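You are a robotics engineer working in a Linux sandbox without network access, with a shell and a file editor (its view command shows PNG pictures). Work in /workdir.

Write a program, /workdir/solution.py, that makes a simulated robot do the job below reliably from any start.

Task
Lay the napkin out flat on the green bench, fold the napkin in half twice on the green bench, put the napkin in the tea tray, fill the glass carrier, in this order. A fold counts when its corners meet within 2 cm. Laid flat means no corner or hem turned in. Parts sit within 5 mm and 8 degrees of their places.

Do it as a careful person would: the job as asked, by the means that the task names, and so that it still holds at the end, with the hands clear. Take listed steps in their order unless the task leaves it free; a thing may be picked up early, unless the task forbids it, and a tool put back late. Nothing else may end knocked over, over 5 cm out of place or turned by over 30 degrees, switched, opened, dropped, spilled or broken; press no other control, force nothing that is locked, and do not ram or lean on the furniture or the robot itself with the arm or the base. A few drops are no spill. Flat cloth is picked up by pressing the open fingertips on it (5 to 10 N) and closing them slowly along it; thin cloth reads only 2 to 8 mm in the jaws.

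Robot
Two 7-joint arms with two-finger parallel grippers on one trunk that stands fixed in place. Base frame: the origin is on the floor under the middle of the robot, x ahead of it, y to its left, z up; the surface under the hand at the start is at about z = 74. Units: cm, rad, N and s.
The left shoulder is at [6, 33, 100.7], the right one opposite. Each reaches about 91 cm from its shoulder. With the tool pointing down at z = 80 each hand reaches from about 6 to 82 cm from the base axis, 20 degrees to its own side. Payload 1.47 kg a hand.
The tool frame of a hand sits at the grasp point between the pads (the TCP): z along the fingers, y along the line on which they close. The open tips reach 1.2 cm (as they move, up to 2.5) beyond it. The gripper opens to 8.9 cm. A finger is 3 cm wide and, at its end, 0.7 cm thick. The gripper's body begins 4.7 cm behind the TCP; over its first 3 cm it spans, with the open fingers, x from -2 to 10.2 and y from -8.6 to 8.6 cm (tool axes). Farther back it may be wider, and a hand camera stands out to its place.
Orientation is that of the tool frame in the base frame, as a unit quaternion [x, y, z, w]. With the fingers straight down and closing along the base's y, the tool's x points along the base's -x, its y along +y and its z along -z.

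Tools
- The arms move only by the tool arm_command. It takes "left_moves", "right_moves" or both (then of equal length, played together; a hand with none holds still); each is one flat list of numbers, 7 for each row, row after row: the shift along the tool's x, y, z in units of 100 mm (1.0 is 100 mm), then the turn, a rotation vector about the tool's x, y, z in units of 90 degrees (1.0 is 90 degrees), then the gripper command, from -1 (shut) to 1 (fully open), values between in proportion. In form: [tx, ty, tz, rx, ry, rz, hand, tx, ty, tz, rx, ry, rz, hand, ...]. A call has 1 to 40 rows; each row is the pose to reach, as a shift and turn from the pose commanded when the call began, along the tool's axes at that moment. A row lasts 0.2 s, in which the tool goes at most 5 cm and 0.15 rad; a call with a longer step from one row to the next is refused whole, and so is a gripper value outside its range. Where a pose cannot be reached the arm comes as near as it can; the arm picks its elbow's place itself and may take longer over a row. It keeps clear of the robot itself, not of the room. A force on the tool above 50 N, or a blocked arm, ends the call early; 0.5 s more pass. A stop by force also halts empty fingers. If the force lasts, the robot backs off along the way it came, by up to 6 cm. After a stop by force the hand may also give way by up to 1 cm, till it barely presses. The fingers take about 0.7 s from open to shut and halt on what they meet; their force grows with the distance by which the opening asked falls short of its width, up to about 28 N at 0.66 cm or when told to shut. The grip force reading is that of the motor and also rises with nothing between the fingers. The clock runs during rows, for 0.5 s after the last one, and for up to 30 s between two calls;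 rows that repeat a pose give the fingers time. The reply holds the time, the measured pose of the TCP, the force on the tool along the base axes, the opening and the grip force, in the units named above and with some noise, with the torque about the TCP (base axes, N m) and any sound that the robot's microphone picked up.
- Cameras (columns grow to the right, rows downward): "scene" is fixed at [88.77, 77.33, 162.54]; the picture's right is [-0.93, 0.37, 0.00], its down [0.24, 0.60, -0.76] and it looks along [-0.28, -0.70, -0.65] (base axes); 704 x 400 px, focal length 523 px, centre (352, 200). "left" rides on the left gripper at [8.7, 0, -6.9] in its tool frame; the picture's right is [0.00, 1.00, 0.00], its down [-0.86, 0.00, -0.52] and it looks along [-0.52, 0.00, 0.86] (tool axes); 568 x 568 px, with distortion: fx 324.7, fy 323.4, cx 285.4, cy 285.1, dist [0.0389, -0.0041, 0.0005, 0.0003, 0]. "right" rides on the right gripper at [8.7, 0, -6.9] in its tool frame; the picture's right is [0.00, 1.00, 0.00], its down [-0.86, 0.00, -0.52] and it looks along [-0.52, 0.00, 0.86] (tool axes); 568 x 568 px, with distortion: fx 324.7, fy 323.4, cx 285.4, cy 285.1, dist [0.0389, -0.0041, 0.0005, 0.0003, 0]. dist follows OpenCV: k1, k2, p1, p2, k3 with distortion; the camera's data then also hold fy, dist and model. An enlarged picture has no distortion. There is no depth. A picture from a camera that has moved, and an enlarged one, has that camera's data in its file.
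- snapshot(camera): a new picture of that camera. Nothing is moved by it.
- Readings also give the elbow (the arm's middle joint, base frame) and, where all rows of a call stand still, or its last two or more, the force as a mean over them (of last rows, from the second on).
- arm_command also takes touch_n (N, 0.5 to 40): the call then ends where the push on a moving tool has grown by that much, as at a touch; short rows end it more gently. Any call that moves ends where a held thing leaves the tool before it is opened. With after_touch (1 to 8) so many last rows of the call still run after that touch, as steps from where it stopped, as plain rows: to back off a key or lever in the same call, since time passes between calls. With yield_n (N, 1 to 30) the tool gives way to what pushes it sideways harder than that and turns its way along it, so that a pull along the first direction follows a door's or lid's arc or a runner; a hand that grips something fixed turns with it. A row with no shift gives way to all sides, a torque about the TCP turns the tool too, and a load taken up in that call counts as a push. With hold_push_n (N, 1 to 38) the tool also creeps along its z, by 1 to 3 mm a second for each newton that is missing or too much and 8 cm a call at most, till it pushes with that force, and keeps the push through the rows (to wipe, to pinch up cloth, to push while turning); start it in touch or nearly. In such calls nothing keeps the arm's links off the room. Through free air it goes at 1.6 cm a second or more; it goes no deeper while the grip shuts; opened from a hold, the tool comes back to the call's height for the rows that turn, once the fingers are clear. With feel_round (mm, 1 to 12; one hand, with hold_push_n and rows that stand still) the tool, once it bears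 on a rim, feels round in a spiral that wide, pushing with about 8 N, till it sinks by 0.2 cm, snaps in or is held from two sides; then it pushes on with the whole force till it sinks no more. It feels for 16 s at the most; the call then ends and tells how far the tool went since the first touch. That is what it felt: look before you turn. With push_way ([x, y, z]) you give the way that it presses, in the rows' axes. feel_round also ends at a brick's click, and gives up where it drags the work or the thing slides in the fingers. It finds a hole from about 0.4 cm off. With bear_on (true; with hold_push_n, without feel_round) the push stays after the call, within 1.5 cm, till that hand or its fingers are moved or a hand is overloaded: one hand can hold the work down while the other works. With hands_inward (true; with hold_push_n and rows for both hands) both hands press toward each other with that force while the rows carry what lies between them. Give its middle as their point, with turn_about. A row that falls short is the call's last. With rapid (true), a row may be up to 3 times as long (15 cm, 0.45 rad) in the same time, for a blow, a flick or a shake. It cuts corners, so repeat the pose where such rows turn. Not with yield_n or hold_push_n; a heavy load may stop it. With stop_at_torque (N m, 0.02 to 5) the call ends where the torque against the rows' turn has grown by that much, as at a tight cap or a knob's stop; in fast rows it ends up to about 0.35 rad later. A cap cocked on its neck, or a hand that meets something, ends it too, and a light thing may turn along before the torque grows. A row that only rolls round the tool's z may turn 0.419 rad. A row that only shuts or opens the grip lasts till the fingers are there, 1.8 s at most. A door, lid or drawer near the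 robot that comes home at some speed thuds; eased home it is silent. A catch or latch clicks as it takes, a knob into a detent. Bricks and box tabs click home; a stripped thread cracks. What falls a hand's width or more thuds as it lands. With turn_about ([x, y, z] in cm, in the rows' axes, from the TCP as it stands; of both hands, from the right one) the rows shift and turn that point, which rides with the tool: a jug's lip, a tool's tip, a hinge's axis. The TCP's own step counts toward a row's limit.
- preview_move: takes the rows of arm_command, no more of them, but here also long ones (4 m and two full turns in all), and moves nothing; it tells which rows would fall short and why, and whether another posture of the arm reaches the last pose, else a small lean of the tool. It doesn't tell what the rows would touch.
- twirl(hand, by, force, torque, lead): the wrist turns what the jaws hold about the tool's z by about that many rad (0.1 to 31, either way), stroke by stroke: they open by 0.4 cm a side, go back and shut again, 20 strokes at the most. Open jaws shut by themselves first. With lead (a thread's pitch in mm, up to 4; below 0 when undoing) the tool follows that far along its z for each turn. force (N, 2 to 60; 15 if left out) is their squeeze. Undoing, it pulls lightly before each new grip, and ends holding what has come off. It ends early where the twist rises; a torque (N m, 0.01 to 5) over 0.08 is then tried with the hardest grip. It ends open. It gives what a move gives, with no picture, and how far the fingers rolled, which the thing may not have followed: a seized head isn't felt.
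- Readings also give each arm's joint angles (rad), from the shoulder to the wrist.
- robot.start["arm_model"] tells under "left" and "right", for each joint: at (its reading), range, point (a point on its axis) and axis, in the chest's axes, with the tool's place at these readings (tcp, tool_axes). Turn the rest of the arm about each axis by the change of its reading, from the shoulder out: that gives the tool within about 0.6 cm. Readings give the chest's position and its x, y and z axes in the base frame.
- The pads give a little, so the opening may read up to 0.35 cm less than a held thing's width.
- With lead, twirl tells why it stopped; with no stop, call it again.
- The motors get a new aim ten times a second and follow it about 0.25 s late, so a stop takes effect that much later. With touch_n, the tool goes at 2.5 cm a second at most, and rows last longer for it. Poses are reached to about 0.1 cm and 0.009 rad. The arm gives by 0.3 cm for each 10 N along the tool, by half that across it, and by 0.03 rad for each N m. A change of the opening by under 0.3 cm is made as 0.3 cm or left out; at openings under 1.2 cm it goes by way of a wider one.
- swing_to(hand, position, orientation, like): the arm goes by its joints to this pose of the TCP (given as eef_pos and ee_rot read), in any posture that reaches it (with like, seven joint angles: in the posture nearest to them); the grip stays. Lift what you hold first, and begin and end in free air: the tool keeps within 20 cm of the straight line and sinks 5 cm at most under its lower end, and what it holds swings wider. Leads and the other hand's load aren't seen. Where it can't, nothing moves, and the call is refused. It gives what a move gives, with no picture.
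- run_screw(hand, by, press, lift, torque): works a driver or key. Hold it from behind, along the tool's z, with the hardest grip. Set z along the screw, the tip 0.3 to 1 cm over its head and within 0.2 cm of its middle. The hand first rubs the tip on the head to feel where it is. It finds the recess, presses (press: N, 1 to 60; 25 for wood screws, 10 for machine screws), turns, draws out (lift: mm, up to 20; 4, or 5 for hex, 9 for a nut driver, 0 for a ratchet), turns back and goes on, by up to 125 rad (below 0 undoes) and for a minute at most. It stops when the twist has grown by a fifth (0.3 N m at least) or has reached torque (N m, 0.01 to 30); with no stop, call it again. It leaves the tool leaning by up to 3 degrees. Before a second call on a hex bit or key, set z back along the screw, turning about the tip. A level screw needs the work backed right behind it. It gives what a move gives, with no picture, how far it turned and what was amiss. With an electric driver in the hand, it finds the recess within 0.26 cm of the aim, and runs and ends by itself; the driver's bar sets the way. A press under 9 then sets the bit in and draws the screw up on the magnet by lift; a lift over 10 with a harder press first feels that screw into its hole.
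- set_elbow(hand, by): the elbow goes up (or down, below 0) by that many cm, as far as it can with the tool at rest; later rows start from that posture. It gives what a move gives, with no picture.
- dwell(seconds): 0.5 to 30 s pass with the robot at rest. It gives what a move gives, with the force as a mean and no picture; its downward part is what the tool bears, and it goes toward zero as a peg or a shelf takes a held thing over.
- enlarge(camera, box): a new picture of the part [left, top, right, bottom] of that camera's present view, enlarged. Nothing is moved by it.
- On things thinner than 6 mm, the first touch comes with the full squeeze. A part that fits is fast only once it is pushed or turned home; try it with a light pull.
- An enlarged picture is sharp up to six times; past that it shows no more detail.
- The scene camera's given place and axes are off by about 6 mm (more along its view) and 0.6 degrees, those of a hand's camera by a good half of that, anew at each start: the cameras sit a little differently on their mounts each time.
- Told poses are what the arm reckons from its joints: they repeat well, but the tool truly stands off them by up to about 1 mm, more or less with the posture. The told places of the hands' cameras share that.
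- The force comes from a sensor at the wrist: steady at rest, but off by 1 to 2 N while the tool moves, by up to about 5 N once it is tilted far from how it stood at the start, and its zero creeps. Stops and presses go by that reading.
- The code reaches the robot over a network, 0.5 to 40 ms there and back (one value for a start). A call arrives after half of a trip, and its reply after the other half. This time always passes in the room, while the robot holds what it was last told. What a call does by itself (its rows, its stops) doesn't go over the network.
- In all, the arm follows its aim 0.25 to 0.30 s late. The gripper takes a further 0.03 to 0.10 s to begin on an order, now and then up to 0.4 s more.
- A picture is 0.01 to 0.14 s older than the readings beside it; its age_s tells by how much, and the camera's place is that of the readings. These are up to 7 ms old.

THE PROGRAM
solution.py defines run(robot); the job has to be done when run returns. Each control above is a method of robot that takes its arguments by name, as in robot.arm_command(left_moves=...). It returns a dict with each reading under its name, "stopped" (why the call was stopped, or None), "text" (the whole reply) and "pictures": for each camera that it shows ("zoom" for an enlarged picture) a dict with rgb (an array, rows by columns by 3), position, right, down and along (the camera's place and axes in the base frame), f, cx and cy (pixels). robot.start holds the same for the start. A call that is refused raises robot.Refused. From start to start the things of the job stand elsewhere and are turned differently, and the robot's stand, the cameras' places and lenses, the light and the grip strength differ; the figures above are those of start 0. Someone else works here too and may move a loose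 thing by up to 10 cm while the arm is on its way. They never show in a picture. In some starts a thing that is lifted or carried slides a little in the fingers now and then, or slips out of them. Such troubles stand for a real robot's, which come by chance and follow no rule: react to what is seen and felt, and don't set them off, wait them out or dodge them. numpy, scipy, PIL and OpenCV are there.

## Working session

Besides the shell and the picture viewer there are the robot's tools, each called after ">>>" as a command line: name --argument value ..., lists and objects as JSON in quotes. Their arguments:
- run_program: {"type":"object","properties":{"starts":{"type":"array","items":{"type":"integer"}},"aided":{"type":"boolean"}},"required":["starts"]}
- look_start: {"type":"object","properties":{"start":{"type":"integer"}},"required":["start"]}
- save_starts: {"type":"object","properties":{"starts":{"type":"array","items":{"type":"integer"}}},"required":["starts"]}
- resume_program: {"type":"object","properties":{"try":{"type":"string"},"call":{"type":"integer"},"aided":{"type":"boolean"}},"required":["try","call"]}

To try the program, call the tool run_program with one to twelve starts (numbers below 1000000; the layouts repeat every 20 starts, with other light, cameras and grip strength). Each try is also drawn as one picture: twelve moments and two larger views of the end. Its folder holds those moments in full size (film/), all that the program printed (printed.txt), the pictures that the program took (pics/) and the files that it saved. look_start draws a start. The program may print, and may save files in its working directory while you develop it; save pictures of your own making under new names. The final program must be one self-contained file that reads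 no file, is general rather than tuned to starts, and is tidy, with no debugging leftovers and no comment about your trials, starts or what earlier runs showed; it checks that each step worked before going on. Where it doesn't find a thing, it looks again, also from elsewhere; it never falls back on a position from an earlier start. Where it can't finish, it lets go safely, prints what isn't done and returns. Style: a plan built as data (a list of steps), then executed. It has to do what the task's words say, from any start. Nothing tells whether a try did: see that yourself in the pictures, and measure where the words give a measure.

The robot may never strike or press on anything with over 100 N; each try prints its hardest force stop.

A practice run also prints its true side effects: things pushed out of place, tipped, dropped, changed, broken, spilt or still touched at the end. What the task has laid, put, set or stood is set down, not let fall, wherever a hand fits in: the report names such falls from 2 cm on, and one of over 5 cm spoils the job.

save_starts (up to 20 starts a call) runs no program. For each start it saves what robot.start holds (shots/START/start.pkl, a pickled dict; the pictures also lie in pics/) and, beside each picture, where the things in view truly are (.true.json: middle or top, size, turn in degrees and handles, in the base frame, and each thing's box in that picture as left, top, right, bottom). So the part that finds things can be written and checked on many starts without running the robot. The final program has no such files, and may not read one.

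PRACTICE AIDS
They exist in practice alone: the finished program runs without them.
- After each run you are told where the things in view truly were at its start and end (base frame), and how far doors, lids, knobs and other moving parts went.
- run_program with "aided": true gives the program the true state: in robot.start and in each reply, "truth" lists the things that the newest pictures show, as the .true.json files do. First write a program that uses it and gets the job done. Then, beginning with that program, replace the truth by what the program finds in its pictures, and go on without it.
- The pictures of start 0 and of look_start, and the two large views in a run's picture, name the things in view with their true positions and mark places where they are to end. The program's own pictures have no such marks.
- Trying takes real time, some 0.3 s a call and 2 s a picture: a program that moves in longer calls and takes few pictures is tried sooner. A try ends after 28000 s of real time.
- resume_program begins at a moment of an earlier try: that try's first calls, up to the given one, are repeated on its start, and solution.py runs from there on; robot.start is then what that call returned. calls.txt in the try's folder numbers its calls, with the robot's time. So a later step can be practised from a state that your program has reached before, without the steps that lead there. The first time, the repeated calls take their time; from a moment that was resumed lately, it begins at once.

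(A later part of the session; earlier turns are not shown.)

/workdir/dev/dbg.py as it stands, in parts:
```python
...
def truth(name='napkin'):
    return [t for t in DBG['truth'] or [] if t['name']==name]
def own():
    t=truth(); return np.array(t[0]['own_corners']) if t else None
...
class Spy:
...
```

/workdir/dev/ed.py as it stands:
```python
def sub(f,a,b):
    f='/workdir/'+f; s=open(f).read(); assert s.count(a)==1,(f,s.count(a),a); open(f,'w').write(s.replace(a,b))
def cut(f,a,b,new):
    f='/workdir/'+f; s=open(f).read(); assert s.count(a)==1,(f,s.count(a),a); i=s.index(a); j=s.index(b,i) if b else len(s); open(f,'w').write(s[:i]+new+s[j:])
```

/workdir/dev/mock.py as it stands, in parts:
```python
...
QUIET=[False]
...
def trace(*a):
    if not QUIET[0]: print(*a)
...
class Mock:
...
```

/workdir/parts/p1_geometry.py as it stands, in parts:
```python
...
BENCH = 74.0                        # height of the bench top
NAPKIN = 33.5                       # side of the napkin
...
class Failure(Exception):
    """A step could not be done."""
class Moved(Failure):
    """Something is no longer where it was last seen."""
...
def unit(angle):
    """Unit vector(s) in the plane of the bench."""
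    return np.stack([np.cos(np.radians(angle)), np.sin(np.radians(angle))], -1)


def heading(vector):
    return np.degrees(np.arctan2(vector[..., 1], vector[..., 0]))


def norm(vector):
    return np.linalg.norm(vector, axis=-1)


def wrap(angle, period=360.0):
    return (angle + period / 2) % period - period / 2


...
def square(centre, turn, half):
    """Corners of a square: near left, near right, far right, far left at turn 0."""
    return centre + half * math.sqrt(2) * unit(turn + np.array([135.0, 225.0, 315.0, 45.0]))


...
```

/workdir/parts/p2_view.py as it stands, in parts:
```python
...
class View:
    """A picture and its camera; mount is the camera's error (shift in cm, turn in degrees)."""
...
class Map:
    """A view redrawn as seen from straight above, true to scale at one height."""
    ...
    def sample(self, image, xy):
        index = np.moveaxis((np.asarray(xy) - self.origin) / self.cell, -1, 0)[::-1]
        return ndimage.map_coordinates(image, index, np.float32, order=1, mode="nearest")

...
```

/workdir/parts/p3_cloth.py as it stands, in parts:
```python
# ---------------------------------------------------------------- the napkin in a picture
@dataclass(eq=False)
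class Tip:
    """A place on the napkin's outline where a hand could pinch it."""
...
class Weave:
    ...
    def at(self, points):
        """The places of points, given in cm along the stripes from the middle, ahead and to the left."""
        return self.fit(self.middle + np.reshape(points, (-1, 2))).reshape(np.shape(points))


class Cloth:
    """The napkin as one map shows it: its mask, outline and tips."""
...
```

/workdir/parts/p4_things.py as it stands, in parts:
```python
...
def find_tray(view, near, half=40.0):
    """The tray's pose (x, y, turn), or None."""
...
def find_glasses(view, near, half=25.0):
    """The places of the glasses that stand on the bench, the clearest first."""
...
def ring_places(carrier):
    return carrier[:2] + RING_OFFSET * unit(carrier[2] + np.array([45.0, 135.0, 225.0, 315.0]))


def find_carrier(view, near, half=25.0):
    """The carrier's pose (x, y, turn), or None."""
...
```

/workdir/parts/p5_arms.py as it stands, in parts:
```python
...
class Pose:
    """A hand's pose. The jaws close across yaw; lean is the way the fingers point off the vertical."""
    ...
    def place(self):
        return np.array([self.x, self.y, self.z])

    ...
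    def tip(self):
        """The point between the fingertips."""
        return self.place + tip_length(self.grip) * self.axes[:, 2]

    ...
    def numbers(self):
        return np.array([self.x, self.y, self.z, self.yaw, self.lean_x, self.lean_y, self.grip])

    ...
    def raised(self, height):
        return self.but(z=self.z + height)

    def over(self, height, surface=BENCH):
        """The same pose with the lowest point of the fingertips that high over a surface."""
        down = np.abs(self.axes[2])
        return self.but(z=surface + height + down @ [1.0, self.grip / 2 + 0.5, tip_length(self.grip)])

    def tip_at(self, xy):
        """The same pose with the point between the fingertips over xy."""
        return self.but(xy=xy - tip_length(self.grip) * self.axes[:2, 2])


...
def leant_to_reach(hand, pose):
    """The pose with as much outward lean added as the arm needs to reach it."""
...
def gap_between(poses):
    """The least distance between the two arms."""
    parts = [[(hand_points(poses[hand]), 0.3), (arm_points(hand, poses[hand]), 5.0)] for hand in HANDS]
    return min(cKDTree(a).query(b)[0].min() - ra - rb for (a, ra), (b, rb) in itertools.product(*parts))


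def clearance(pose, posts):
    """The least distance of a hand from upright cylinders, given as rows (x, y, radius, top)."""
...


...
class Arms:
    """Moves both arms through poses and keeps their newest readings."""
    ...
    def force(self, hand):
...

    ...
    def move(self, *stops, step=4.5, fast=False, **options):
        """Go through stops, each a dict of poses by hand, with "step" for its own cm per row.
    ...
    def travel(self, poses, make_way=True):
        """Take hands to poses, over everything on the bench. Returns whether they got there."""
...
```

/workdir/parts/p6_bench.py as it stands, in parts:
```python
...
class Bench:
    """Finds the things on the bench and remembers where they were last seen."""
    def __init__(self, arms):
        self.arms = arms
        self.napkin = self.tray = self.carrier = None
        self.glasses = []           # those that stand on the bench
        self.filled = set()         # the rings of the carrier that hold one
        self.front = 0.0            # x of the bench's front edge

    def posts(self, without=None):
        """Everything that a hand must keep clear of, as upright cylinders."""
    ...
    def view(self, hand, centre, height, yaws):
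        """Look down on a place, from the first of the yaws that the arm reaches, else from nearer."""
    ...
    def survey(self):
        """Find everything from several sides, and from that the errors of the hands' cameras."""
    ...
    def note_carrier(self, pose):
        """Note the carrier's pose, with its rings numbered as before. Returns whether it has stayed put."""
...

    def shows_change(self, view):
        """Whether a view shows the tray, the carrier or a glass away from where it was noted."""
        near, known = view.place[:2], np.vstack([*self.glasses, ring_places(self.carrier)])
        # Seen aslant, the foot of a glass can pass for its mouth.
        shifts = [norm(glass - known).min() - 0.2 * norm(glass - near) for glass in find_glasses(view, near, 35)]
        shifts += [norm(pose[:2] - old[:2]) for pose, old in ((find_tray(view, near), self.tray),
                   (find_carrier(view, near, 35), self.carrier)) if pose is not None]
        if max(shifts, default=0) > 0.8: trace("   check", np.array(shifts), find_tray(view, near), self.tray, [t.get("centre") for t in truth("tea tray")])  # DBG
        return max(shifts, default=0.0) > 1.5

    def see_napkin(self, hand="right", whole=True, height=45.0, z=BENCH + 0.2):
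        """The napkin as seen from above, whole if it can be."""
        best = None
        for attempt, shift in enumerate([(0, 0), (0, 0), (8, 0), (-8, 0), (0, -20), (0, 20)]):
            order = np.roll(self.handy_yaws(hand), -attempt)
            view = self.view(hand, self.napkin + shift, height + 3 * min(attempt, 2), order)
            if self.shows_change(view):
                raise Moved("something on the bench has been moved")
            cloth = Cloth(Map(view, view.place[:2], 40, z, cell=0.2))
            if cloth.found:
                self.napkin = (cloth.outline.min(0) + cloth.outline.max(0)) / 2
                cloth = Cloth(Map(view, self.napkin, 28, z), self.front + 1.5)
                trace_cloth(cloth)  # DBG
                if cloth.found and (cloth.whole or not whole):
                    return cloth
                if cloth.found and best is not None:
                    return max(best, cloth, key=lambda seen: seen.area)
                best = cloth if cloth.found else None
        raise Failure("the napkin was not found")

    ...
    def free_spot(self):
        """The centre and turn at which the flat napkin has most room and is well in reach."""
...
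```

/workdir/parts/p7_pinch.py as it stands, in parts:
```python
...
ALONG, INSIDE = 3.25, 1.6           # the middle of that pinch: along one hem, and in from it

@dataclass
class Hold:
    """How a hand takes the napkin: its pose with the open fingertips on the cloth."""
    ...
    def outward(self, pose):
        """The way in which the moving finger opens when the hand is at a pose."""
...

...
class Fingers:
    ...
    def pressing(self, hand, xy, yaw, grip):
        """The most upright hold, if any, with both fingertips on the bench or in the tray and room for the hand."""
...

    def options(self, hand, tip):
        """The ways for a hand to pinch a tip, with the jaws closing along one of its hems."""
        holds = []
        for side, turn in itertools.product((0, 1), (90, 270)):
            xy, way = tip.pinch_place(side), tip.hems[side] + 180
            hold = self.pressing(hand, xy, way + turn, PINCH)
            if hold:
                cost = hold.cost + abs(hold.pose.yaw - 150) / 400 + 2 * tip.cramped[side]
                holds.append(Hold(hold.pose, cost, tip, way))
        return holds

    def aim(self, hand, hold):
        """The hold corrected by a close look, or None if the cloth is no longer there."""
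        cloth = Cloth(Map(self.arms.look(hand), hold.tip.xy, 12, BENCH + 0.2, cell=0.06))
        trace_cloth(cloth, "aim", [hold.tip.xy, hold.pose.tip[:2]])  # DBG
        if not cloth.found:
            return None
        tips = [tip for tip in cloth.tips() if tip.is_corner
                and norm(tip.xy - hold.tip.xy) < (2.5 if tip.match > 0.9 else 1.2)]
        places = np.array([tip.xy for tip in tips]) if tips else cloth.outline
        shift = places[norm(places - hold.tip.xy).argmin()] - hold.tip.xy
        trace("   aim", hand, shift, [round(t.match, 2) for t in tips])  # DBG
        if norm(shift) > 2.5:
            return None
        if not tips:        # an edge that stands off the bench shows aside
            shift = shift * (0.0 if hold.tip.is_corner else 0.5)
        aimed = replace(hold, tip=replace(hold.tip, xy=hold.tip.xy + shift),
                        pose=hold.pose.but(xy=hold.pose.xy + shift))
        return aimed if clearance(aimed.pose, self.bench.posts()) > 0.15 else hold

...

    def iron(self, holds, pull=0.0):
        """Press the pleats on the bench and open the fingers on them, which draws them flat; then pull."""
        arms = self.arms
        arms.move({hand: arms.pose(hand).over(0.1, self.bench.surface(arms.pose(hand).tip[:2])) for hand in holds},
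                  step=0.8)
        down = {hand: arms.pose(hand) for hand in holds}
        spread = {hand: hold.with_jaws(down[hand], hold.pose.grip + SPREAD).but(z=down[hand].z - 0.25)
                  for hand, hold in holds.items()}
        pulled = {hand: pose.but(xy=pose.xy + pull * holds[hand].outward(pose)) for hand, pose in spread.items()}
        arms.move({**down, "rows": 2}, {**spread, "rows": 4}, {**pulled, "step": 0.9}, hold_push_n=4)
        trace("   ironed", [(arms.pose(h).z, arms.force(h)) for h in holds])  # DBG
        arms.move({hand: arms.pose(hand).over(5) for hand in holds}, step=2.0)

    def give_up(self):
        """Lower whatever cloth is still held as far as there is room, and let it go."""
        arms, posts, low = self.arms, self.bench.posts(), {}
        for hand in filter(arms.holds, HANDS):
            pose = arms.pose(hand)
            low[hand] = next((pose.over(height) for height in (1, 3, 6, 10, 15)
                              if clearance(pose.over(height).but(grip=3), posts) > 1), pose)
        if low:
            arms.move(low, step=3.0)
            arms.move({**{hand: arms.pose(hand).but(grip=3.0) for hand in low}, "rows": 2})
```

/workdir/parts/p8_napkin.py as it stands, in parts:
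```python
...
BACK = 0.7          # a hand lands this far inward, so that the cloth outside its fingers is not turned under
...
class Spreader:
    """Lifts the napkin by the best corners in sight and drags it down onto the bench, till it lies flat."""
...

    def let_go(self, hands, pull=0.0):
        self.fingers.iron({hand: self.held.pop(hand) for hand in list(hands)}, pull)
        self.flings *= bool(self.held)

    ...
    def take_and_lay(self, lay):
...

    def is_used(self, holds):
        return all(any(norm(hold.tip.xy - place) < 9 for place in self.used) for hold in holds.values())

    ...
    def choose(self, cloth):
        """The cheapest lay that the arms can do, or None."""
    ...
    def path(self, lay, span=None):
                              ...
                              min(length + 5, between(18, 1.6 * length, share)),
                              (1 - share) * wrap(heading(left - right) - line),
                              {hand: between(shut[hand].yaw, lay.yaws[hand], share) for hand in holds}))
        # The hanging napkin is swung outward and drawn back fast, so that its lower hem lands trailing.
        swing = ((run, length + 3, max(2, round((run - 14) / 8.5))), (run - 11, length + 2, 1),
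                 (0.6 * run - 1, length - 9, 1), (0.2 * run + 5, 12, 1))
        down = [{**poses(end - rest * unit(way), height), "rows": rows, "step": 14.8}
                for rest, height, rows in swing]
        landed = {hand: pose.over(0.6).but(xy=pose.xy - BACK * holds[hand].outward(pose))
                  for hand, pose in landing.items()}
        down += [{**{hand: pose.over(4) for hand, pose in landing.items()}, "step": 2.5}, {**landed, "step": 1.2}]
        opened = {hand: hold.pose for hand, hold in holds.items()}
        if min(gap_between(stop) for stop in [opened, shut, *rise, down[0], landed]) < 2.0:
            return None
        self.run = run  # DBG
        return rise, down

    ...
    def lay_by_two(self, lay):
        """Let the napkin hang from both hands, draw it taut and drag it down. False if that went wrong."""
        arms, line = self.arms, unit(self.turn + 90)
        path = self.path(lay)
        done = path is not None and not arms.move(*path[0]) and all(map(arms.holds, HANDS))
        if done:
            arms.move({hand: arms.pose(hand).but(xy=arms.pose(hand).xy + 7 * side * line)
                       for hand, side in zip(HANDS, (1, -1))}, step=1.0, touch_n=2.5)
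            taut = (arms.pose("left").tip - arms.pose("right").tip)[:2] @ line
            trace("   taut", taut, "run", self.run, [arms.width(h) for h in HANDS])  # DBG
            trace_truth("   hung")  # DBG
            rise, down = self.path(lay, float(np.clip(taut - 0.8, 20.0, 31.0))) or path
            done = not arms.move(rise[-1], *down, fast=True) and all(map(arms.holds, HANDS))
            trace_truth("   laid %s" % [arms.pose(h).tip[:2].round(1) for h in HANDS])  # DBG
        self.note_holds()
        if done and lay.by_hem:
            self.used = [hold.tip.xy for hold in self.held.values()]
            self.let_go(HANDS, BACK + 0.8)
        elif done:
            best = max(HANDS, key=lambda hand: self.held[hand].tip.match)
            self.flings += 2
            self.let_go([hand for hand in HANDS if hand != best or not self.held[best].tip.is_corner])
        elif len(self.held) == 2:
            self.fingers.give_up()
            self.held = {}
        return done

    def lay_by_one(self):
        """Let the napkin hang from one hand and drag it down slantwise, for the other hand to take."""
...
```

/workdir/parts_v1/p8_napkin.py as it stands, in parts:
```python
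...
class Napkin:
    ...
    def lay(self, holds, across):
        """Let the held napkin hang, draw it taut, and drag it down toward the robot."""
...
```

```bash
cd /workdir && cp -r parts parts_v6 && cat > /tmp/e.py <<'E'
exec(open('/workdir/dev/ed.py').read())
# give_up
sub('parts/p7_pinch.py','''        arms, posts, low = self.arms, self.bench.posts(), {}
        for hand in filter(arms.holds, HANDS):
            pose = arms.pose(hand)
''','''        arms, low = self.arms, {}
        for hand in filter(arms.holds, HANDS):
            pose, posts = arms.pose(hand), self.bench.posts()
''')
# options with variants
cut('parts/p7_pinch.py','    def options(self, hand, tip):','    def aim(self','''    def options(self, hand, tip):
        """The ways for a hand to pinch a tip."""
        holds = []
        kind, opening, inset, _ = EXP["pinch"] if tip.is_corner or tip.missing is not None else ("along", 4.5, 1.0, 0)
        if kind == "diag":
            places = [(tip.xy - (inset + opening / 2) * unit(tip.outward), tip.outward, np.mean(tip.cramped))]
        else:
            places = [(tip.xy + (inset + opening / 2) * unit(hem) + INSIDE * unit(hem + 90 - 180 * side), hem + 180,
                       tip.cramped[side]) for side, hem in enumerate(tip.hems)]
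        for (xy, way, cramped), turn in itertools.product(places, (90, 270)):
            hold = self.pressing(hand, xy, way + turn, opening)
            if hold:
                holds.append(Hold(hold.pose, hold.cost + abs(hold.pose.yaw - 150) / 400 + 2 * cramped, tip, way))
        return holds

''')
sub('parts/p7_pinch.py','def iron(self, holds, pull=0.0):','def iron(self, holds, pull=0.0, shift=0.0):')
sub('parts/p7_pinch.py','pose.xy + pull * holds[hand].outward(pose))','pose.xy + shift + pull * holds[hand].outward(pose))')
sub('parts/p8_napkin.py','''def let_go(self, hands, pull=0.0):
        self.fingers.iron({hand: self.held.pop(hand) for hand in list(hands)}, pull)''','''def let_go(self, hands, pull=0.0, shift=0.0):
        self.fingers.iron({hand: self.held.pop(hand) for hand in list(hands)}, pull, shift)''')
sub('parts/p8_napkin.py','xy=pose.xy - BACK * holds[hand].outward(pose))','xy=pose.xy - BACK * holds[hand].outward(pose) - lay.by_hem * EXP["pinch"][3] * unit(way))')
sub('parts/p8_napkin.py','self.let_go(HANDS, BACK + 0.8)','self.let_go(HANDS, BACK + 0.8, EXP["pinch"][3] * unit(lay.way))')
sub('parts/p8_napkin.py','''        if min(gap_between(stop) for stop in [opened, shut, *rise, down[0], landed]) < 2.0:''','''        coming = [{**opened, hand: leant_to_reach(hand, opened[hand].over(height))}
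                  for hand in HANDS for height in (6, 18) if holds[HANDS[hand == "left"]] in self.held.values()
                  and hand not in self.held]
        if min(gap_between(stop) for stop in [opened, shut, *coming, *rise, down[0], landed]) < 2.0:''')
sub('parts/p7_pinch.py','''@dataclass
class Hold:''','''@dataclass(eq=False)
class Hold:''')
# changes on the bench
cut('parts/p6_bench.py','    def shows_change(self, view):','    def see_napkin(','''    def shows_stray_glass(self, view):
        """Follow the tray and the carrier in a view. Returns whether it seems to show a glass in a new place."""
        near = view.place[:2]
        tray, carrier = find_tray(view, near), find_carrier(view, near, 35)
        if tray is not None and norm(tray[:2] - self.tray[:2]) > 0.6:
            trace("   tray now", tray, self.tray)  # DBG
            self.tray = tray
        if carrier is not None and 1.5 < norm(carrier[:2] - self.carrier[:2]) < 15:
            trace("   carrier now", carrier, self.carrier)  # DBG
            self.note_carrier(carrier)
        known, before = np.vstack([*self.glasses, ring_places(self.carrier)]), self.strays
        # Seen aslant, the foot of a glass can pass for its mouth.
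        self.strays = [glass for glass in find_glasses(view, near, 35)
                       if 1.5 + 0.2 * norm(glass - near) < norm(glass - known).min() < 12]
        if self.strays: trace("   strays", self.strays, near)  # DBG
        if any(norm(glass - other) < 1.5 for glass in self.strays for other in before):
            raise Moved("a glass has been moved")
        return bool(self.strays)

''')
sub('parts/p6_bench.py','''            if self.shows_change(view):
                raise Moved("something on the bench has been moved")
''','''            if self.shows_stray_glass(view) and attempt == 0:
                continue
''')
sub('parts/p6_bench.py','''        self.front = 0.0            # x of the bench's front edge
''','''        self.front = 0.0            # x of the bench's front edge
        self.strays = []            # where the last view seemed to show a glass out of place
''')
sub('parts/p8_napkin.py','''    def is_used(self, holds):''','''    def square_up(self, cloth):
        """Press on the corners, two at a time, and draw them out to those of a square."""
        corners = np.array([tip.xy for tip in cloth.corners()])
        centre = corners.mean(0)
        turn = wrap(heading(corners - centre) - (135, 225, 315, 45)).mean()
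        goals = square(centre, turn, NAPKIN / 2 + 0.4)
        inward = square(0, turn, -2.2)
        for ends, way in (((0, 1), turn + 180), ((3, 2), turn)):
            strokes = {hand: (corners[end] + inward[end], goals[end] + inward[end] + 0.3 * unit(way))
                       for hand, end in zip(HANDS, ends)}
            self.fingers.stroke(strokes)

    def is_used(self, holds):''')
sub('parts/p7_pinch.py','''    def give_up(self):''','''    def stroke(self, strokes, push=4.0):
        """Press shut fingers on the cloth and slide it, each hand from one place to another."""
        poses = {}
        for hand, (start, end) in strokes.items():
            holds = [self.pressing(hand, start, yaw, 0.0) for yaw in range(0, 360, 30)]
            holds = [hold for hold in holds if hold and clearance(hold.pose.tip_at(end), self.bench.posts()) > 0.25]
            if holds:
                poses[hand] = min(holds, key=lambda hold: hold.cost + abs(hold.pose.yaw - 150) / 100).pose
        trace("   stroke", {h: (strokes[h][1] - strokes[h][0], p.numbers[3:6]) for h, p in poses.items()})  # DBG
        arms = self.arms
        if poses and arms.travel({hand: pose.over(4) for hand, pose in poses.items()}):
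            if not arms.move({hand: pose.raised(1.4) for hand, pose in poses.items()},
                             {**{hand: pose.raised(0.05) for hand, pose in poses.items()}, "step": 0.5}):
                down = {hand: arms.pose(hand) for hand in poses}
                arms.move({**down, "rows": 3}, {**{hand: pose.tip_at(strokes[hand][1]) for hand, pose in down.items()},
                                                "step": 0.8}, hold_push_n=push)
                trace("   stroked", [arms.force(h) for h in poses])  # DBG
            arms.move({hand: arms.pose(hand).raised(3) for hand in poses}, step=1.5)

    def give_up(self):''')
E
python3 /tmp/e.py && cat > dev/x8.py <<'E'
import os,random
EXP=dict(stray=1.1,tries=60,until=600,flings=2,high=17.5,open1=4.8,open2=8.2,pinch=None)
VARS=[('along',3.4,-0.2,0),('along',3.2,0.6,0),('diag',3.6,-0.1,0),('diag',3.4,1.2,0),('diag',3.4,1.2,2.5),('diag',3.6,-0.1,2.5)]
def measure(c):
    w=c.weave if c.found and c.area>0.8*NAPKIN**2 else None; s=9.9
    if w is not None and w.rows==(10,10):
        k=square(0,0,NAPKIN/2); s=cKDTree(c.outline).query(w.at(np.linspace(k,np.roll(k,1,0),30)))[0].max()
    C=own()[:,:2]; return dict(open=truth()[0]['lies_open'],stray=round(s,1),diag=round(norm(C[0]-C[2])-norm(C[1]-C[3]),1),pic=DBG['n'])
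def run(robot):
    v=int(os.getcwd().split('start')[-1]); robot=Spy(robot); rnd=random.Random(v); order=[]
    arms=Arms(robot); bench=Bench(arms); S=Spreader(arms,bench); known=False; fails=0; last=None
    while fails<8 and DBG['t']<EXP['until']:
        try:
            if not known: bench.survey(); known=True
            free="left" if "right" in S.held else "right"
            cloth=bench.see_napkin(free,whole=not S.held); m=measure(cloth)
            if last: trace('LAY',last,m); last=None
            if not S.held and m['open']>0.88 and (m['stray']>1.0 and rnd.random()<0.8 or rnd.random()<0.25):
                S.square_up(cloth); cloth=bench.see_napkin(); m2=measure(cloth); trace('SQUARE',m,m2); m=m2
            if not order: order=rnd.sample(range(6),6)
            k=order.pop(); EXP['pinch']=VARS[k]
            S.centre,S.turn=bench.free_spot(); dump_state(S,cloth); lay=S.choose(cloth)
            if S.held and S.flings<EXP['flings'] and not (lay and lay.by_hem): S.lay_by_one()
            elif lay and S.flings<7 and all(lay.holds.get(h) is S.held[h] for h in S.held):
                trace('   variant',k,VARS[k]); last=dict(var=k,kept=len(S.held),hem=lay.by_hem,way=round(lay.way or 0),before=m['open'],bstray=m['stray']); S.take_and_lay(lay)
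            elif S.held: S.let_go(S.held)
            else: raise Failure('no part in reach')
        except Failure as e:
            trace('FAIL',e); fails+=1; S.fingers.give_up(); S.held={}; last=None
            if isinstance(e,Moved): known=False
E
python3 dev/build.py dev dev/x8.py && cat > dev/t8.py <<'E'
exec(open('/workdir/dev/mock.py').read())
def dump_state(s,c): pass
def trace_truth(*a): pass
def load_state(f):
    d=pickle.load(open(f,'rb')); p=d['picture']; p['rgb']=cv2.imdecode(p['jpg'],1)
    r=Mock(4); r.pic=p; r.r={**d['reading'],'text':'','stopped':None}; arms=Arms(r); arms.reading=r.r; arms.mounts=d['mounts']; arms.grip=dict(d['grip']); b=Bench(arms)
    b.napkin,b.tray,b.carrier,b.glasses,b.front=d['bench']; arms.aside['right']=b.tray[1]-4
    s=Spreader(arms,b); s.centre,s.turn=b.free_spot()
    s.held={h:Hold(Pose(*n),0.0,Tip(**t),w) for h,(n,t,w) in d['held'].items()}
    hand='left' if 'right' in s.held else 'right'
    c=Cloth(Map(View(p,arms.mounts[hand]),b.napkin,28,BENCH+.2),b.front+1.5)
    return r,arms,b,s,c
if __name__=='__main__':
  for n in (41,44,47,46,48):
    fs=sorted(glob.glob(f'/workdir/runs/026_start{n}/state*.pkl'))
    for f in fs[-4:-3]:
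      for k in (0,2):
        EXP['pinch']=VARS[k]; r,arms,b,s,c=load_state(f); print('==',f[-28:],k,'area %.2f'%(c.area/NAPKIN**2)); t=_time.time(); ch=s.choose(c); t1=_time.time()-t
        QUIET[0]=True; s.fingers.aim=lambda h,k:k
        if ch: s.take_and_lay(ch)
        QUIET[0]=False; r.thick=0.03
        if k==0 and c.area>0.85*NAPKIN**2: s.square_up(c)
        print('   %.1f s sim %.0f'%(t1,r.t))
E
python3 dev/t8.py 2>&1 | cut -c1-260
```

```text
1739 lines
== runs/026_start41/state26.pkl 0 area 0.94
holds 3.588454450201436 188.0 hem {'left': (array([30.83, -0.8 ]), np.float64(0.9), (1, 0), array([192.,   7.,   1.]), 102), 'right': (array([ 36.36, -30.18]), np.float64(0.93), (1, 1), array([185.,  -0.,  -0.]), 275)} {'left': 187.99999999999997, 'right': 187
   stroke {'left': (array([-0.78,  1.9 ]), array([150.,  -0.,   0.])), 'right': (array([-0.71, -2.56]), array([150.,  -0.,   0.]))}
   stroked [array([ 0.2,  0. , -0.3]), array([-0.8,  0.1, -0.4])]
   stroke {'left': (array([0.85, 0.22]), array([150.,  -0.,   0.])), 'right': (array([0.63, 0.44]), array([150.,  -0.,   0.]))}
   stroked [array([ 0.2,  0. , -0.3]), array([-0.8,  0.1, -0.4])]
   2.1 s sim 32
== runs/026_start41/state26.pkl 2 area 0.94
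holds 5.734117999116871 188.0 hem {'left': (array([30.83, -0.8 ]), np.float64(0.9), (1, 0), array([54.,  0.,  0.]), 144), 'right': (array([ 36.36, -30.18]), np.float64(0.93), (1, 1), array([142.,  -0.,   0.]), 232)} {'left': 49.457564723504, 'right': 145.36449
   1.7 s sim 19
== runs/026_start44/state26.pkl 0 area 0.86
holds 4.267368116477662 180.0 hem {'left': (array([ 32.1 , -11.02]), np.float64(0.85), (1, 0), array([179.,  -0.,   0.]), 89), 'right': (array([ 34.58, -40.3 ]), np.float64(0.94), (1, 1), array([187.,  -0.,  -0.]), 277)} {'left': 180.0, 'right': 180.0000000000
   stroke {'left': (array([-1.41,  2.56]), array([150.,  -0.,   0.])), 'right': (array([-0.36, -2.27]), array([150.,  -0.,   0.]))}
   stroked [array([-0.1,  0.2,  0. ]), array([-0.9, -0.2, -1.1])]
   stroke {'left': (array([0.37, 2.35]), array([150.  ,   6.06,  -3.5 ])), 'right': (array([ 1.4 , -2.64]), array([150.,  -0.,   0.]))}
   stroked [array([-0.1,  0.2,  0. ]), array([-0.9, -0.2, -1.1])]
   5.6 s sim 33
== runs/026_start44/state26.pkl 2 area 0.86
holds 7.5344746660607855 180.0 hem {'left': (array([ 32.1 , -11.02]), np.float64(0.85), (1, 0), array([230.,  -0.,  -0.]), 140), 'right': (array([ 34.58, -40.3 ]), np.float64(0.94), (1, 1), array([143.,  -0.,   0.]), 233)} {'left': 231.23775119612097, 'right':
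   5.1 s sim 19
== runs/026_start47/state18.pkl 0 area 0.84
holds 3.2175424708318636 0.0 hem {'left': (array([ 65.31, -10.57]), np.float64(0.94), (0, 1), array([173.,  14.,  -2.]), 83), 'right': (array([ 65.9 , -39.53]), np.float64(0.93), (1, 1), array([174.,  -0.,   0.]), 264)} {'left': 180.0, 'right': 180.0}
   2.4 s sim 19
== runs/026_start47/state18.pkl 2 area 0.84
holds 6.2353290176095255 0.0 hem {'left': (array([ 65.31, -10.57]), np.float64(0.94), (0, 1), array([127.,   8., -11.]), 397), 'right': (array([ 65.9 , -39.53]), np.float64(0.93), (1, 1), array([216.,  -0.,  -0.]), 306)} {'left': 133.699185511696, 'right': 222
   0.8 s sim 19
== runs/026_start46/state17.pkl 0 area 0.74
holds 7.056313582495966 180.0 hem {'left': (array([ 33.27, -38.92]), np.float64(0.87), (1, 0), array([ 82.,  -3., -21.]), 172), 'right': (array([ 67.72, -41.22]), np.float64(0.93), (1, 1), array([262.,  -0.,  -0.]), 352)} {'left': -2.842170943040401e-14, 'righ
   2.2 s sim 21
== runs/026_start46/state17.pkl 2 area 0.74
holds 10.035871147779188 180.0 hem {'left': (array([ 35.11, -13.31]), np.float64(0.84), (0, 0), array([44.,  0.,  0.]), 134), 'right': (array([ 33.27, -38.92]), np.float64(0.87), (1, 0), array([136.,  -0.,   0.]), 226)} {'left': 46.52839426999278, 'right': 133
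   3.1 s sim 19
== runs/026_start48/state29.pkl 0 area 0.28
holds 22.551017603419954 0.0 any {'left': (array([64.38,  1.28]), np.float64(0.93), (1, 1), array([196.,   0.,   0.]), 106), 'right': (array([ 65.09, -39.62]), np.float64(0.58), (0, 0), array([166.,  -0.,   0.]), 256)} {'left': 194.63597760324797, 'right': 164
   0.5 s sim 18
== runs/026_start48/state29.pkl 2 area 0.28
holds 22.551017603419954 0.0 any {'left': (array([64.38,  1.28]), np.float64(0.93), (1, 1), array([196.,   0.,   0.]), 106), 'right': (array([ 65.09, -39.62]), np.float64(0.58), (0, 0), array([166.,  -0.,   0.]), 256)} {'left': 194.63597760324797, 'right': 164
   0.4 s sim 18
```

>>> run_program --starts '[52,53,54,55,56,57,58,59,60,61,62,63]' --aided true

```text
start 52: the program ran to its end; ended at 616 s after 361 calls; force stops 0; side effects: none; picture: runs/027_start52/film.png
truly, at the start (base frame, cm): napkin middle [52.0, -15.0, 76.1], its own corners [[53.4, -13.5, 74.1], [42.5, -20.2, 74.6], [46.4, -12.5, 75.2], [53.2, -17.6, 78.9]], 17% lying open; green bench top [69.8, -14.8, 74.0], turned -90.0 degrees; tea tray top [55.2, -47.4, 74.4], turned -76.0 degrees; glass carrier middle [60.9, 11.6, 80.7], turned -62.0 degrees; chai glass middle [39.7, 8.3, 78.0], turned -87.0 degrees; chai glass middle [36.4, 20.5, 78.0], turned -66.0 degrees; chai glass middle [47.0, 9.2, 78.0], turned -87.0 degrees; chai glass middle [47.0, 20.0, 78.0], turned -84.0 degrees; tea tray middle [55.2, -47.4, 75.1], turned -76.0 degrees
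truly, at the end (base frame, cm): napkin middle [51.4, -17.6, 74.1], its own corners [[32.9, -2.1, 74.1], [64.4, -0.6, 74.8], [68.4, -31.2, 74.1], [36.7, -35.6, 74.4]], 97% lying open; green bench top [69.8, -14.8, 74.0], turned -90.0 degrees; tea tray top [56.1, -48.3, 74.4], turned -81.0 degrees; glass carrier middle [60.9, 11.7, 80.7], turned -61.0 degrees; chai glass middle [39.7, 8.3, 78.0], turned -87.0 degrees; chai glass middle [36.4, 20.5, 78.0], turned -66.0 degrees; chai glass middle [47.0, 9.2, 78.0], turned -87.0 degrees; chai glass middle [47.0, 20.0, 78.0], turned -84.0 degrees; tea tray middle [56.1, -48.3, 75.1], turned -81.0 degrees

start 53: the program ran to its end; ended at 613 s after 333 calls; force stops 0; side effects: napkin is still touched; picture: runs/027_start53/film.png
truly, at the start (base frame, cm): napkin middle [42.0, -15.0, 76.1], its own corners [[43.4, -13.5, 74.1], [32.5, -20.2, 74.6], [36.4, -12.5, 75.2], [43.2, -17.6, 78.9]], 17% lying open; green bench top [59.8, -14.8, 74.0], turned -90.0 degrees; tea tray top [43.1, -46.6, 74.4], turned -99.0 degrees; glass carrier middle [52.6, 16.4, 80.7], turned -96.0 degrees; chai glass middle [28.5, 8.1, 78.0], turned -87.0 degrees; chai glass middle [29.8, 20.0, 78.0], turned -80.0 degrees; chai glass middle [38.3, 7.4, 78.0], turned -81.0 degrees; chai glass middle [38.8, 18.1, 78.0], turned -85.0 degrees; tea tray middle [43.1, -46.6, 75.1], turned -99.0 degrees
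truly, at the end (base frame, cm): napkin middle [50.6, -12.7, 74.3], its own corners [[33.7, 5.1, 74.1], [34.0, -28.2, 75.0], [66.0, -28.7, 74.1], [63.7, 1.0, 75.7]], 95% lying open; tea tray top [43.1, -47.1, 74.4], turned -97.0 degrees; glass carrier middle [52.6, 16.4, 80.7], turned -96.0 degrees; chai glass middle [28.5, 8.1, 78.0], turned -87.0 degrees; chai glass middle [29.8, 20.0, 78.0], turned -80.0 degrees; chai glass middle [38.3, 7.4, 78.0], turned -81.0 degrees; chai glass middle [38.8, 18.1, 78.0], turned -85.0 degrees; tea tray middle [43.1, -47.1, 75.1], turned -97.0 degrees; spice box middle [55.6, 29.7, 57.5], turned -90.0 degrees

start 54: the program ran to its end; ended at 623 s after 342 calls; force stops 0; side effects: napkin is still touched; picture: runs/027_start54/film.png
truly, at the start (base frame, cm): napkin middle [42.0, -30.0, 76.1], its own corners [[43.4, -28.5, 74.1], [32.5, -35.2, 74.6], [36.4, -27.5, 75.2], [43.2, -32.6, 78.9]], 17% lying open; green bench top [59.8, -29.8, 74.0], turned -90.0 degrees; tea tray top [43.8, -59.8, 74.4], turned -76.0 degrees; glass carrier middle [52.4, -0.7, 80.7], turned -105.0 degrees; chai glass middle [29.4, -7.1, 78.0], turned -82.0 degrees; chai glass middle [30.0, 5.5, 78.0], turned -89.0 degrees; chai glass middle [37.0, -5.5, 78.0], turned -87.0 degrees; chai glass middle [39.3, 4.5, 78.0], turned -74.0 degrees; tea tray middle [43.8, -59.8, 75.1], turned -76.0 degrees
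truly, at the end (base frame, cm): napkin middle [47.0, -32.5, 74.4], its own corners [[30.2, -49.8, 74.1], [56.9, -42.6, 75.9], [62.6, -16.1, 74.1], [35.4, -20.3, 74.1]], 86% lying open; green bench top [59.8, -29.8, 74.0], turned -90.0 degrees; glass carrier middle [56.6, -4.4, 80.7], turned -104.0 degrees; chai glass middle [29.4, -6.9, 78.0], turned -83.0 degrees; chai glass middle [30.0, 5.5, 78.0], turned -89.0 degrees; chai glass middle [37.0, -5.3, 78.0], turned -88.0 degrees; chai glass middle [39.3, 4.5, 78.0], turned -74.0 degrees; tea tray middle [44.6, -61.6, 75.1], turned -83.0 degrees

start 55: the program ran to its end; ended at 611 s after 330 calls; force stops 0; side effects: napkin is still touched; picture: runs/027_start55/film.png
truly, at the start (base frame, cm): napkin middle [47.0, -15.0, 76.1], its own corners [[48.4, -13.5, 74.1], [37.5, -20.2, 74.6], [41.4, -12.5, 75.2], [48.2, -17.6, 78.9]], 17% lying open; green bench top [64.8, -14.8, 74.0], turned -90.0 degrees; tea tray top [45.1, -46.8, 74.4], turned -100.0 degrees; glass carrier middle [55.8, 14.2, 80.7], turned -119.0 degrees; chai glass middle [31.6, 7.4, 78.0], turned -93.0 degrees; chai glass middle [30.9, 20.2, 78.0], turned -88.0 degrees; chai glass middle [41.6, 9.6, 78.0], turned -94.0 degrees; chai glass middle [40.4, 18.2, 78.0], turned -89.0 degrees; tea tray middle [45.1, -46.8, 75.1], turned -100.0 degrees
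truly, at the end (base frame, cm): napkin middle [50.0, -13.9, 74.2], its own corners [[63.7, -27.7, 75.1], [65.5, 2.8, 74.1], [32.9, 1.6, 74.1], [35.8, -30.2, 74.8]], 95% lying open; tea tray top [43.6, -50.2, 74.4], turned -88.0 degrees; glass carrier middle [55.8, 14.2, 80.7], turned -119.0 degrees; chai glass middle [31.1, 7.6, 78.0], turned -106.0 degrees; chai glass middle [30.9, 20.2, 78.0], turned -88.0 degrees; chai glass middle [41.6, 9.6, 78.0], turned -94.0 degrees; chai glass middle [40.4, 18.2, 78.0], turned -89.0 degrees; tea tray middle [43.6, -50.2, 75.1], turned -88.0 degrees

start 56: the program ran to its end; ended at 627 s after 351 calls; force stops 0; side effects: napkin is still touched; picture: runs/027_start56/film.png
truly, at the start (base frame, cm): napkin middle [52.0, -15.0, 76.1], its own corners [[53.4, -13.5, 74.1], [42.5, -20.2, 74.6], [46.4, -12.5, 75.2], [53.2, -17.6, 78.9]], 17% lying open; green bench top [69.8, -14.8, 74.0], turned -90.0 degrees; tea tray top [55.4, -45.1, 74.4], turned -99.0 degrees; glass carrier middle [61.9, 11.5, 80.7], turned -93.0 degrees; chai glass middle [37.0, 8.6, 78.0], turned -109.0 degrees; chai glass middle [38.1, 18.2, 78.0], turned -80.0 degrees; chai glass middle [48.5, 8.9, 78.0], turned -88.0 degrees; chai glass middle [46.4, 18.3, 78.0], turned -89.0 degrees; tea tray middle [55.4, -45.1, 75.1], turned -99.0 degrees
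truly, at the end (base frame, cm): napkin middle [48.0, -12.2, 74.3], its own corners [[32.7, -29.3, 74.1], [62.7, -26.7, 74.1], [63.4, 5.1, 74.1], [33.6, 0.3, 74.6]], 95% lying open; green bench top [69.8, -14.8, 74.0], turned -90.0 degrees; tea tray top [55.3, -45.5, 74.4], turned -100.0 degrees; glass carrier middle [61.9, 11.5, 80.7], turned -92.0 degrees; chai glass middle [37.0, 8.6, 78.0], turned -109.0 degrees; chai glass middle [38.1, 18.2, 78.0], turned -80.0 degrees; chai glass middle [48.5, 8.9, 78.0], turned -88.0 degrees; chai glass middle [46.4, 18.3, 78.0], turned -89.0 degrees; tea tray middle [55.3, -45.5, 75.1], turned -100.0 degrees

start 57: the program ran to its end; ended at 610 s after 349 calls; force stops 0; side effects: none; picture: runs/027_start57/film.png
truly, at the start (base frame, cm): napkin middle [47.0, -15.0, 76.1], its own corners [[48.4, -13.5, 74.1], [37.5, -20.2, 74.6], [41.4, -12.5, 75.2], [48.2, -17.6, 78.9]], 17% lying open; green bench top [64.8, -14.8, 74.0], turned -90.0 degrees; tea tray top [47.5, -45.7, 74.4], turned -113.0 degrees; glass carrier middle [53.5, 11.9, 80.7], turned -92.0 degrees; chai glass middle [32.0, 8.5, 78.0], turned -93.0 degrees; chai glass middle [31.6, 19.5, 78.0], turned -90.0 degrees; chai glass middle [40.4, 7.6, 78.0], turned -89.0 degrees; chai glass middle [41.7, 19.9, 78.0], turned -86.0 degrees; tea tray middle [47.5, -45.7, 75.1], turned -113.0 degrees
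truly, at the end (base frame, cm): napkin middle [50.1, -11.9, 74.1], its own corners [[32.7, -28.7, 74.1], [62.6, -25.5, 74.1], [65.1, 4.4, 74.1], [35.1, 3.5, 74.9]], 96% lying open; tea tray top [47.5, -45.7, 74.4], turned -113.0 degrees; glass carrier middle [53.5, 11.9, 80.7], turned -92.0 degrees; chai glass middle [31.4, 8.8, 78.0], turned -104.0 degrees; chai glass middle [31.6, 19.5, 78.0], turned -90.0 degrees; chai glass middle [40.4, 7.6, 78.0], turned -89.0 degrees; chai glass middle [41.7, 19.9, 78.0], turned -86.0 degrees; tea tray middle [47.5, -45.7, 75.1], turned -113.0 degrees

start 58: the program ran to its end; ended at 651 s after 369 calls; force stops 0; side effects: none; picture: runs/027_start58/film.png
truly, at the start (base frame, cm): napkin middle [52.0, -15.0, 76.1], its own corners [[53.4, -13.5, 74.1], [42.5, -20.2, 74.6], [46.4, -12.5, 75.2], [53.2, -17.6, 78.9]], 17% lying open; green bench top [69.8, -14.8, 74.0], turned -90.0 degrees; tea tray top [52.8, -47.9, 74.4], turned -101.0 degrees; glass carrier middle [62.5, 12.2, 80.7], turned -101.0 degrees; chai glass middle [38.7, 6.3, 78.0], turned -82.0 degrees; chai glass middle [39.3, 18.6, 78.0], turned -105.0 degrees; chai glass middle [46.6, 8.8, 78.0], turned -81.0 degrees; chai glass middle [50.1, 19.2, 78.0], turned -84.0 degrees; tea tray middle [52.8, -47.9, 75.1], turned -101.0 degrees
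truly, at the end (base frame, cm): napkin middle [46.6, -12.7, 74.2], its own corners [[28.8, 0.8, 74.5], [33.8, -30.5, 74.9], [65.4, -26.0, 74.1], [58.5, 6.6, 74.1]], 94% lying open; green bench top [69.8, -14.8, 74.0], turned -90.0 degrees; tea tray top [52.8, -47.9, 74.4], turned -101.0 degrees; glass carrier middle [62.5, 12.6, 80.7], turned -100.0 degrees; chai glass middle [38.7, 6.3, 78.0], turned -82.0 degrees; chai glass middle [39.3, 18.6, 78.0], turned -105.0 degrees; chai glass middle [46.6, 8.8, 78.0], turned -81.0 degrees; chai glass middle [50.1, 19.2, 78.0], turned -84.0 degrees; tea tray middle [52.8, -47.9, 75.1], turned -101.0 degrees

start 59: the program ran to its end; ended at 609 s after 336 calls; force stops 0; side effects: napkin is still touched; picture: runs/027_start59/film.png
truly, at the start (base frame, cm): napkin middle [47.0, -30.0, 76.1], its own corners [[48.4, -28.5, 74.1], [37.5, -35.2, 74.6], [41.4, -27.5, 75.2], [48.2, -32.6, 78.9]], 17% lying open; green bench top [64.8, -29.8, 74.0], turned -90.0 degrees; tea tray top [47.9, -64.7, 74.4], turned -86.0 degrees; glass carrier middle [54.7, -3.3, 80.7], turned -78.0 degrees; chai glass middle [31.9, -6.6, 78.0], turned -82.0 degrees; chai glass middle [31.7, 4.1, 78.0], turned -64.0 degrees; chai glass middle [41.0, -8.6, 78.0], turned -113.0 degrees; chai glass middle [40.1, 0.1, 78.0], turned -88.0 degrees; tea tray middle [47.9, -64.7, 75.1], turned -86.0 degrees
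truly, at the end (base frame, cm): napkin middle [46.4, -33.1, 74.2], its own corners [[28.3, -47.7, 74.4], [33.6, -17.7, 77.4], [63.6, -18.9, 74.7], [59.3, -50.8, 74.7]], 96% lying open; green bench top [64.8, -29.8, 74.0], turned -90.0 degrees; tea tray top [47.9, -64.7, 74.4], turned -86.0 degrees; glass carrier middle [54.7, -3.3, 80.7], turned -78.0 degrees; chai glass middle [31.8, -6.2, 78.0], turned -80.0 degrees; chai glass middle [31.7, 4.1, 78.0], turned -64.0 degrees; chai glass middle [41.0, -8.6, 78.0], turned -113.0 degrees; chai glass middle [40.1, 0.1, 78.0], turned -88.0 degrees

start 60: the program ran to its end; ended at 621 s after 358 calls; force stops 0; side effects: none; picture: runs/027_start60/film.png
truly, at the start (base frame, cm): napkin middle [52.0, -20.0, 76.1], its own corners [[53.4, -18.6, 74.1], [42.5, -25.2, 74.6], [46.4, -17.6, 75.2], [53.2, -22.6, 78.9]], 17% lying open; green bench top [69.8, -19.8, 74.0], turned -90.0 degrees; tea tray top [52.6, -52.9, 74.4], turned -117.0 degrees; glass carrier middle [59.7, 10.2, 80.7], turned -94.0 degrees; chai glass middle [37.0, 4.2, 78.0], turned -87.0 degrees; chai glass middle [38.1, 15.0, 78.0], turned -108.0 degrees; chai glass middle [46.2, 1.3, 78.0], turned -57.0 degrees; chai glass middle [46.2, 10.1, 78.0], turned -86.0 degrees; tea tray middle [52.6, -52.9, 75.1], turned -117.0 degrees
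truly, at the end (base frame, cm): napkin middle [55.8, -19.2, 74.5], its own corners [[64.9, -0.5, 74.1], [40.4, -16.0, 74.7], [61.0, -34.0, 74.1], [42.6, -16.7, 74.1]], 47% lying open; green bench top [69.8, -19.8, 74.0], turned -90.0 degrees; tea tray top [52.6, -52.9, 74.4], turned -117.0 degrees; glass carrier middle [67.1, 15.5, 80.7], turned -91.0 degrees; chai glass middle [37.0, 4.2, 78.0], turned -87.0 degrees; chai glass middle [38.1, 15.0, 78.0], turned -108.0 degrees; chai glass middle [46.2, 1.3, 78.0], turned -57.0 degrees; chai glass middle [46.2, 10.1, 78.0], turned -86.0 degrees; tea tray middle [52.6, -52.9, 75.1], turned -117.0 degrees

start 61: the program ran to its end; ended at 616 s after 343 calls; force stops 0; side effects: none; picture: runs/027_start61/film.png
truly, at the start (base frame, cm): napkin middle [52.0, -15.0, 76.1], its own corners [[53.4, -13.5, 74.1], [42.5, -20.2, 74.6], [46.4, -12.5, 75.2], [53.2, -17.6, 78.9]], 17% lying open; green bench top [69.8, -14.8, 74.0], turned -90.0 degrees; tea tray top [53.5, -45.5, 74.4], turned -85.0 degrees; glass carrier middle [61.2, 14.4, 80.7], turned -88.0 degrees; chai glass middle [36.7, 6.4, 78.0], turned -109.0 degrees; chai glass middle [37.9, 19.6, 78.0], turned -96.0 degrees; chai glass middle [45.9, 8.9, 78.0], turned -102.0 degrees; chai glass middle [48.3, 19.3, 78.0], turned -81.0 degrees; tea tray middle [53.5, -45.5, 75.1], turned -85.0 degrees
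truly, at the end (base frame, cm): napkin middle [48.0, -14.9, 74.2], its own corners [[63.7, 3.4, 74.2], [30.5, -0.8, 74.1], [32.6, -32.2, 74.9], [65.3, -29.0, 74.7]], 97% lying open; green bench top [69.8, -14.8, 74.0], turned -90.0 degrees; tea tray top [53.4, -46.2, 74.4], turned -86.0 degrees; glass carrier middle [61.2, 14.4, 80.7], turned -88.0 degrees; chai glass middle [36.7, 6.4, 78.0], turned -109.0 degrees; chai glass middle [37.9, 19.6, 78.0], turned -96.0 degrees; chai glass middle [45.9, 8.9, 78.0], turned -102.0 degrees; chai glass middle [48.3, 19.3, 78.0], turned -81.0 degrees; tea tray middle [53.4, -46.2, 75.1], turned -86.0 degrees

start 62: the program ran to its end; ended at 614 s after 336 calls; force stops 0; side effects: napkin is still touched; picture: runs/027_start62/film.png
truly, at the start (base frame, cm): napkin middle [47.0, -15.0, 76.1], its own corners [[48.4, -13.5, 74.1], [37.5, -20.2, 74.6], [41.4, -12.5, 75.2], [48.2, -17.6, 78.9]], 17% lying open; green bench top [64.8, -14.8, 74.0], turned -90.0 degrees; tea tray top [45.1, -46.6, 74.4], turned -67.0 degrees; glass carrier middle [56.8, 14.6, 80.7], turned -85.0 degrees; chai glass middle [32.3, 6.2, 78.0], turned -96.0 degrees; chai glass middle [34.0, 17.1, 78.0], turned -95.0 degrees; chai glass middle [43.5, 7.2, 78.0], turned -101.0 degrees; chai glass middle [43.8, 18.7, 78.0], turned -74.0 degrees; tea tray middle [45.1, -46.6, 75.1], turned -67.0 degrees
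truly, at the end (base frame, cm): napkin middle [51.8, -13.6, 74.3], its own corners [[65.2, 4.4, 74.1], [37.6, -2.9, 74.3], [38.0, -32.2, 74.1], [67.2, -24.9, 75.2]], 91% lying open; green bench top [64.8, -14.8, 74.0], turned -90.0 degrees; tea tray top [45.1, -46.6, 74.4], turned -67.0 degrees; glass carrier middle [56.8, 14.6, 80.7], turned -85.0 degrees; chai glass middle [32.0, 6.7, 78.0], turned -107.0 degrees; chai glass middle [34.0, 17.1, 78.0], turned -95.0 degrees; chai glass middle [43.5, 7.2, 78.0], turned -101.0 degrees; chai glass middle [43.8, 18.7, 78.0], turned -74.0 degrees; tea tray middle [45.1, -46.6, 75.1], turned -67.0 degrees

start 63: the program ran to its end; ended at 615 s after 347 calls; force stops 0; side effects: none; picture: runs/027_start63/film.png
truly, at the start (base frame, cm): napkin middle [42.0, -20.0, 76.1], its own corners [[43.4, -18.5, 74.1], [32.5, -25.2, 74.6], [36.4, -17.5, 75.2], [43.2, -22.6, 78.9]], 17% lying open; green bench top [59.8, -19.8, 74.0], turned -90.0 degrees; tea tray top [42.1, -53.7, 74.4], turned -85.0 degrees; glass carrier middle [51.9, 7.2, 80.7], turned -85.0 degrees; chai glass middle [28.6, 3.1, 78.0], turned -90.0 degrees; chai glass middle [27.9, 12.5, 78.0], turned -59.0 degrees; chai glass middle [36.8, 4.6, 78.0], turned -101.0 degrees; chai glass middle [39.4, 14.5, 78.0], turned -96.0 degrees; tea tray middle [42.1, -53.7, 75.1], turned -85.0 degrees
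truly, at the end (base frame, cm): napkin middle [50.6, -22.5, 74.1], its own corners [[34.9, -8.8, 74.5], [36.9, -38.4, 74.5], [67.7, -37.1, 74.1], [63.9, -4.8, 74.1]], 97% lying open; glass carrier middle [51.9, 7.2, 80.7], turned -85.0 degrees; chai glass middle [28.6, 3.1, 78.0], turned -90.0 degrees; chai glass middle [27.9, 12.5, 78.0], turned -59.0 degrees; chai glass middle [36.8, 4.6, 78.0], turned -101.0 degrees; chai glass middle [39.4, 14.5, 78.0], turned -96.0 degrees; tea tray middle [42.1, -53.7, 75.1], turned -85.0 degrees; spice box middle [55.6, 24.7, 57.5], turned -90.0 degrees; letter tray middle [84.8, 26.7, 57.2], turned -90.0 degrees
```

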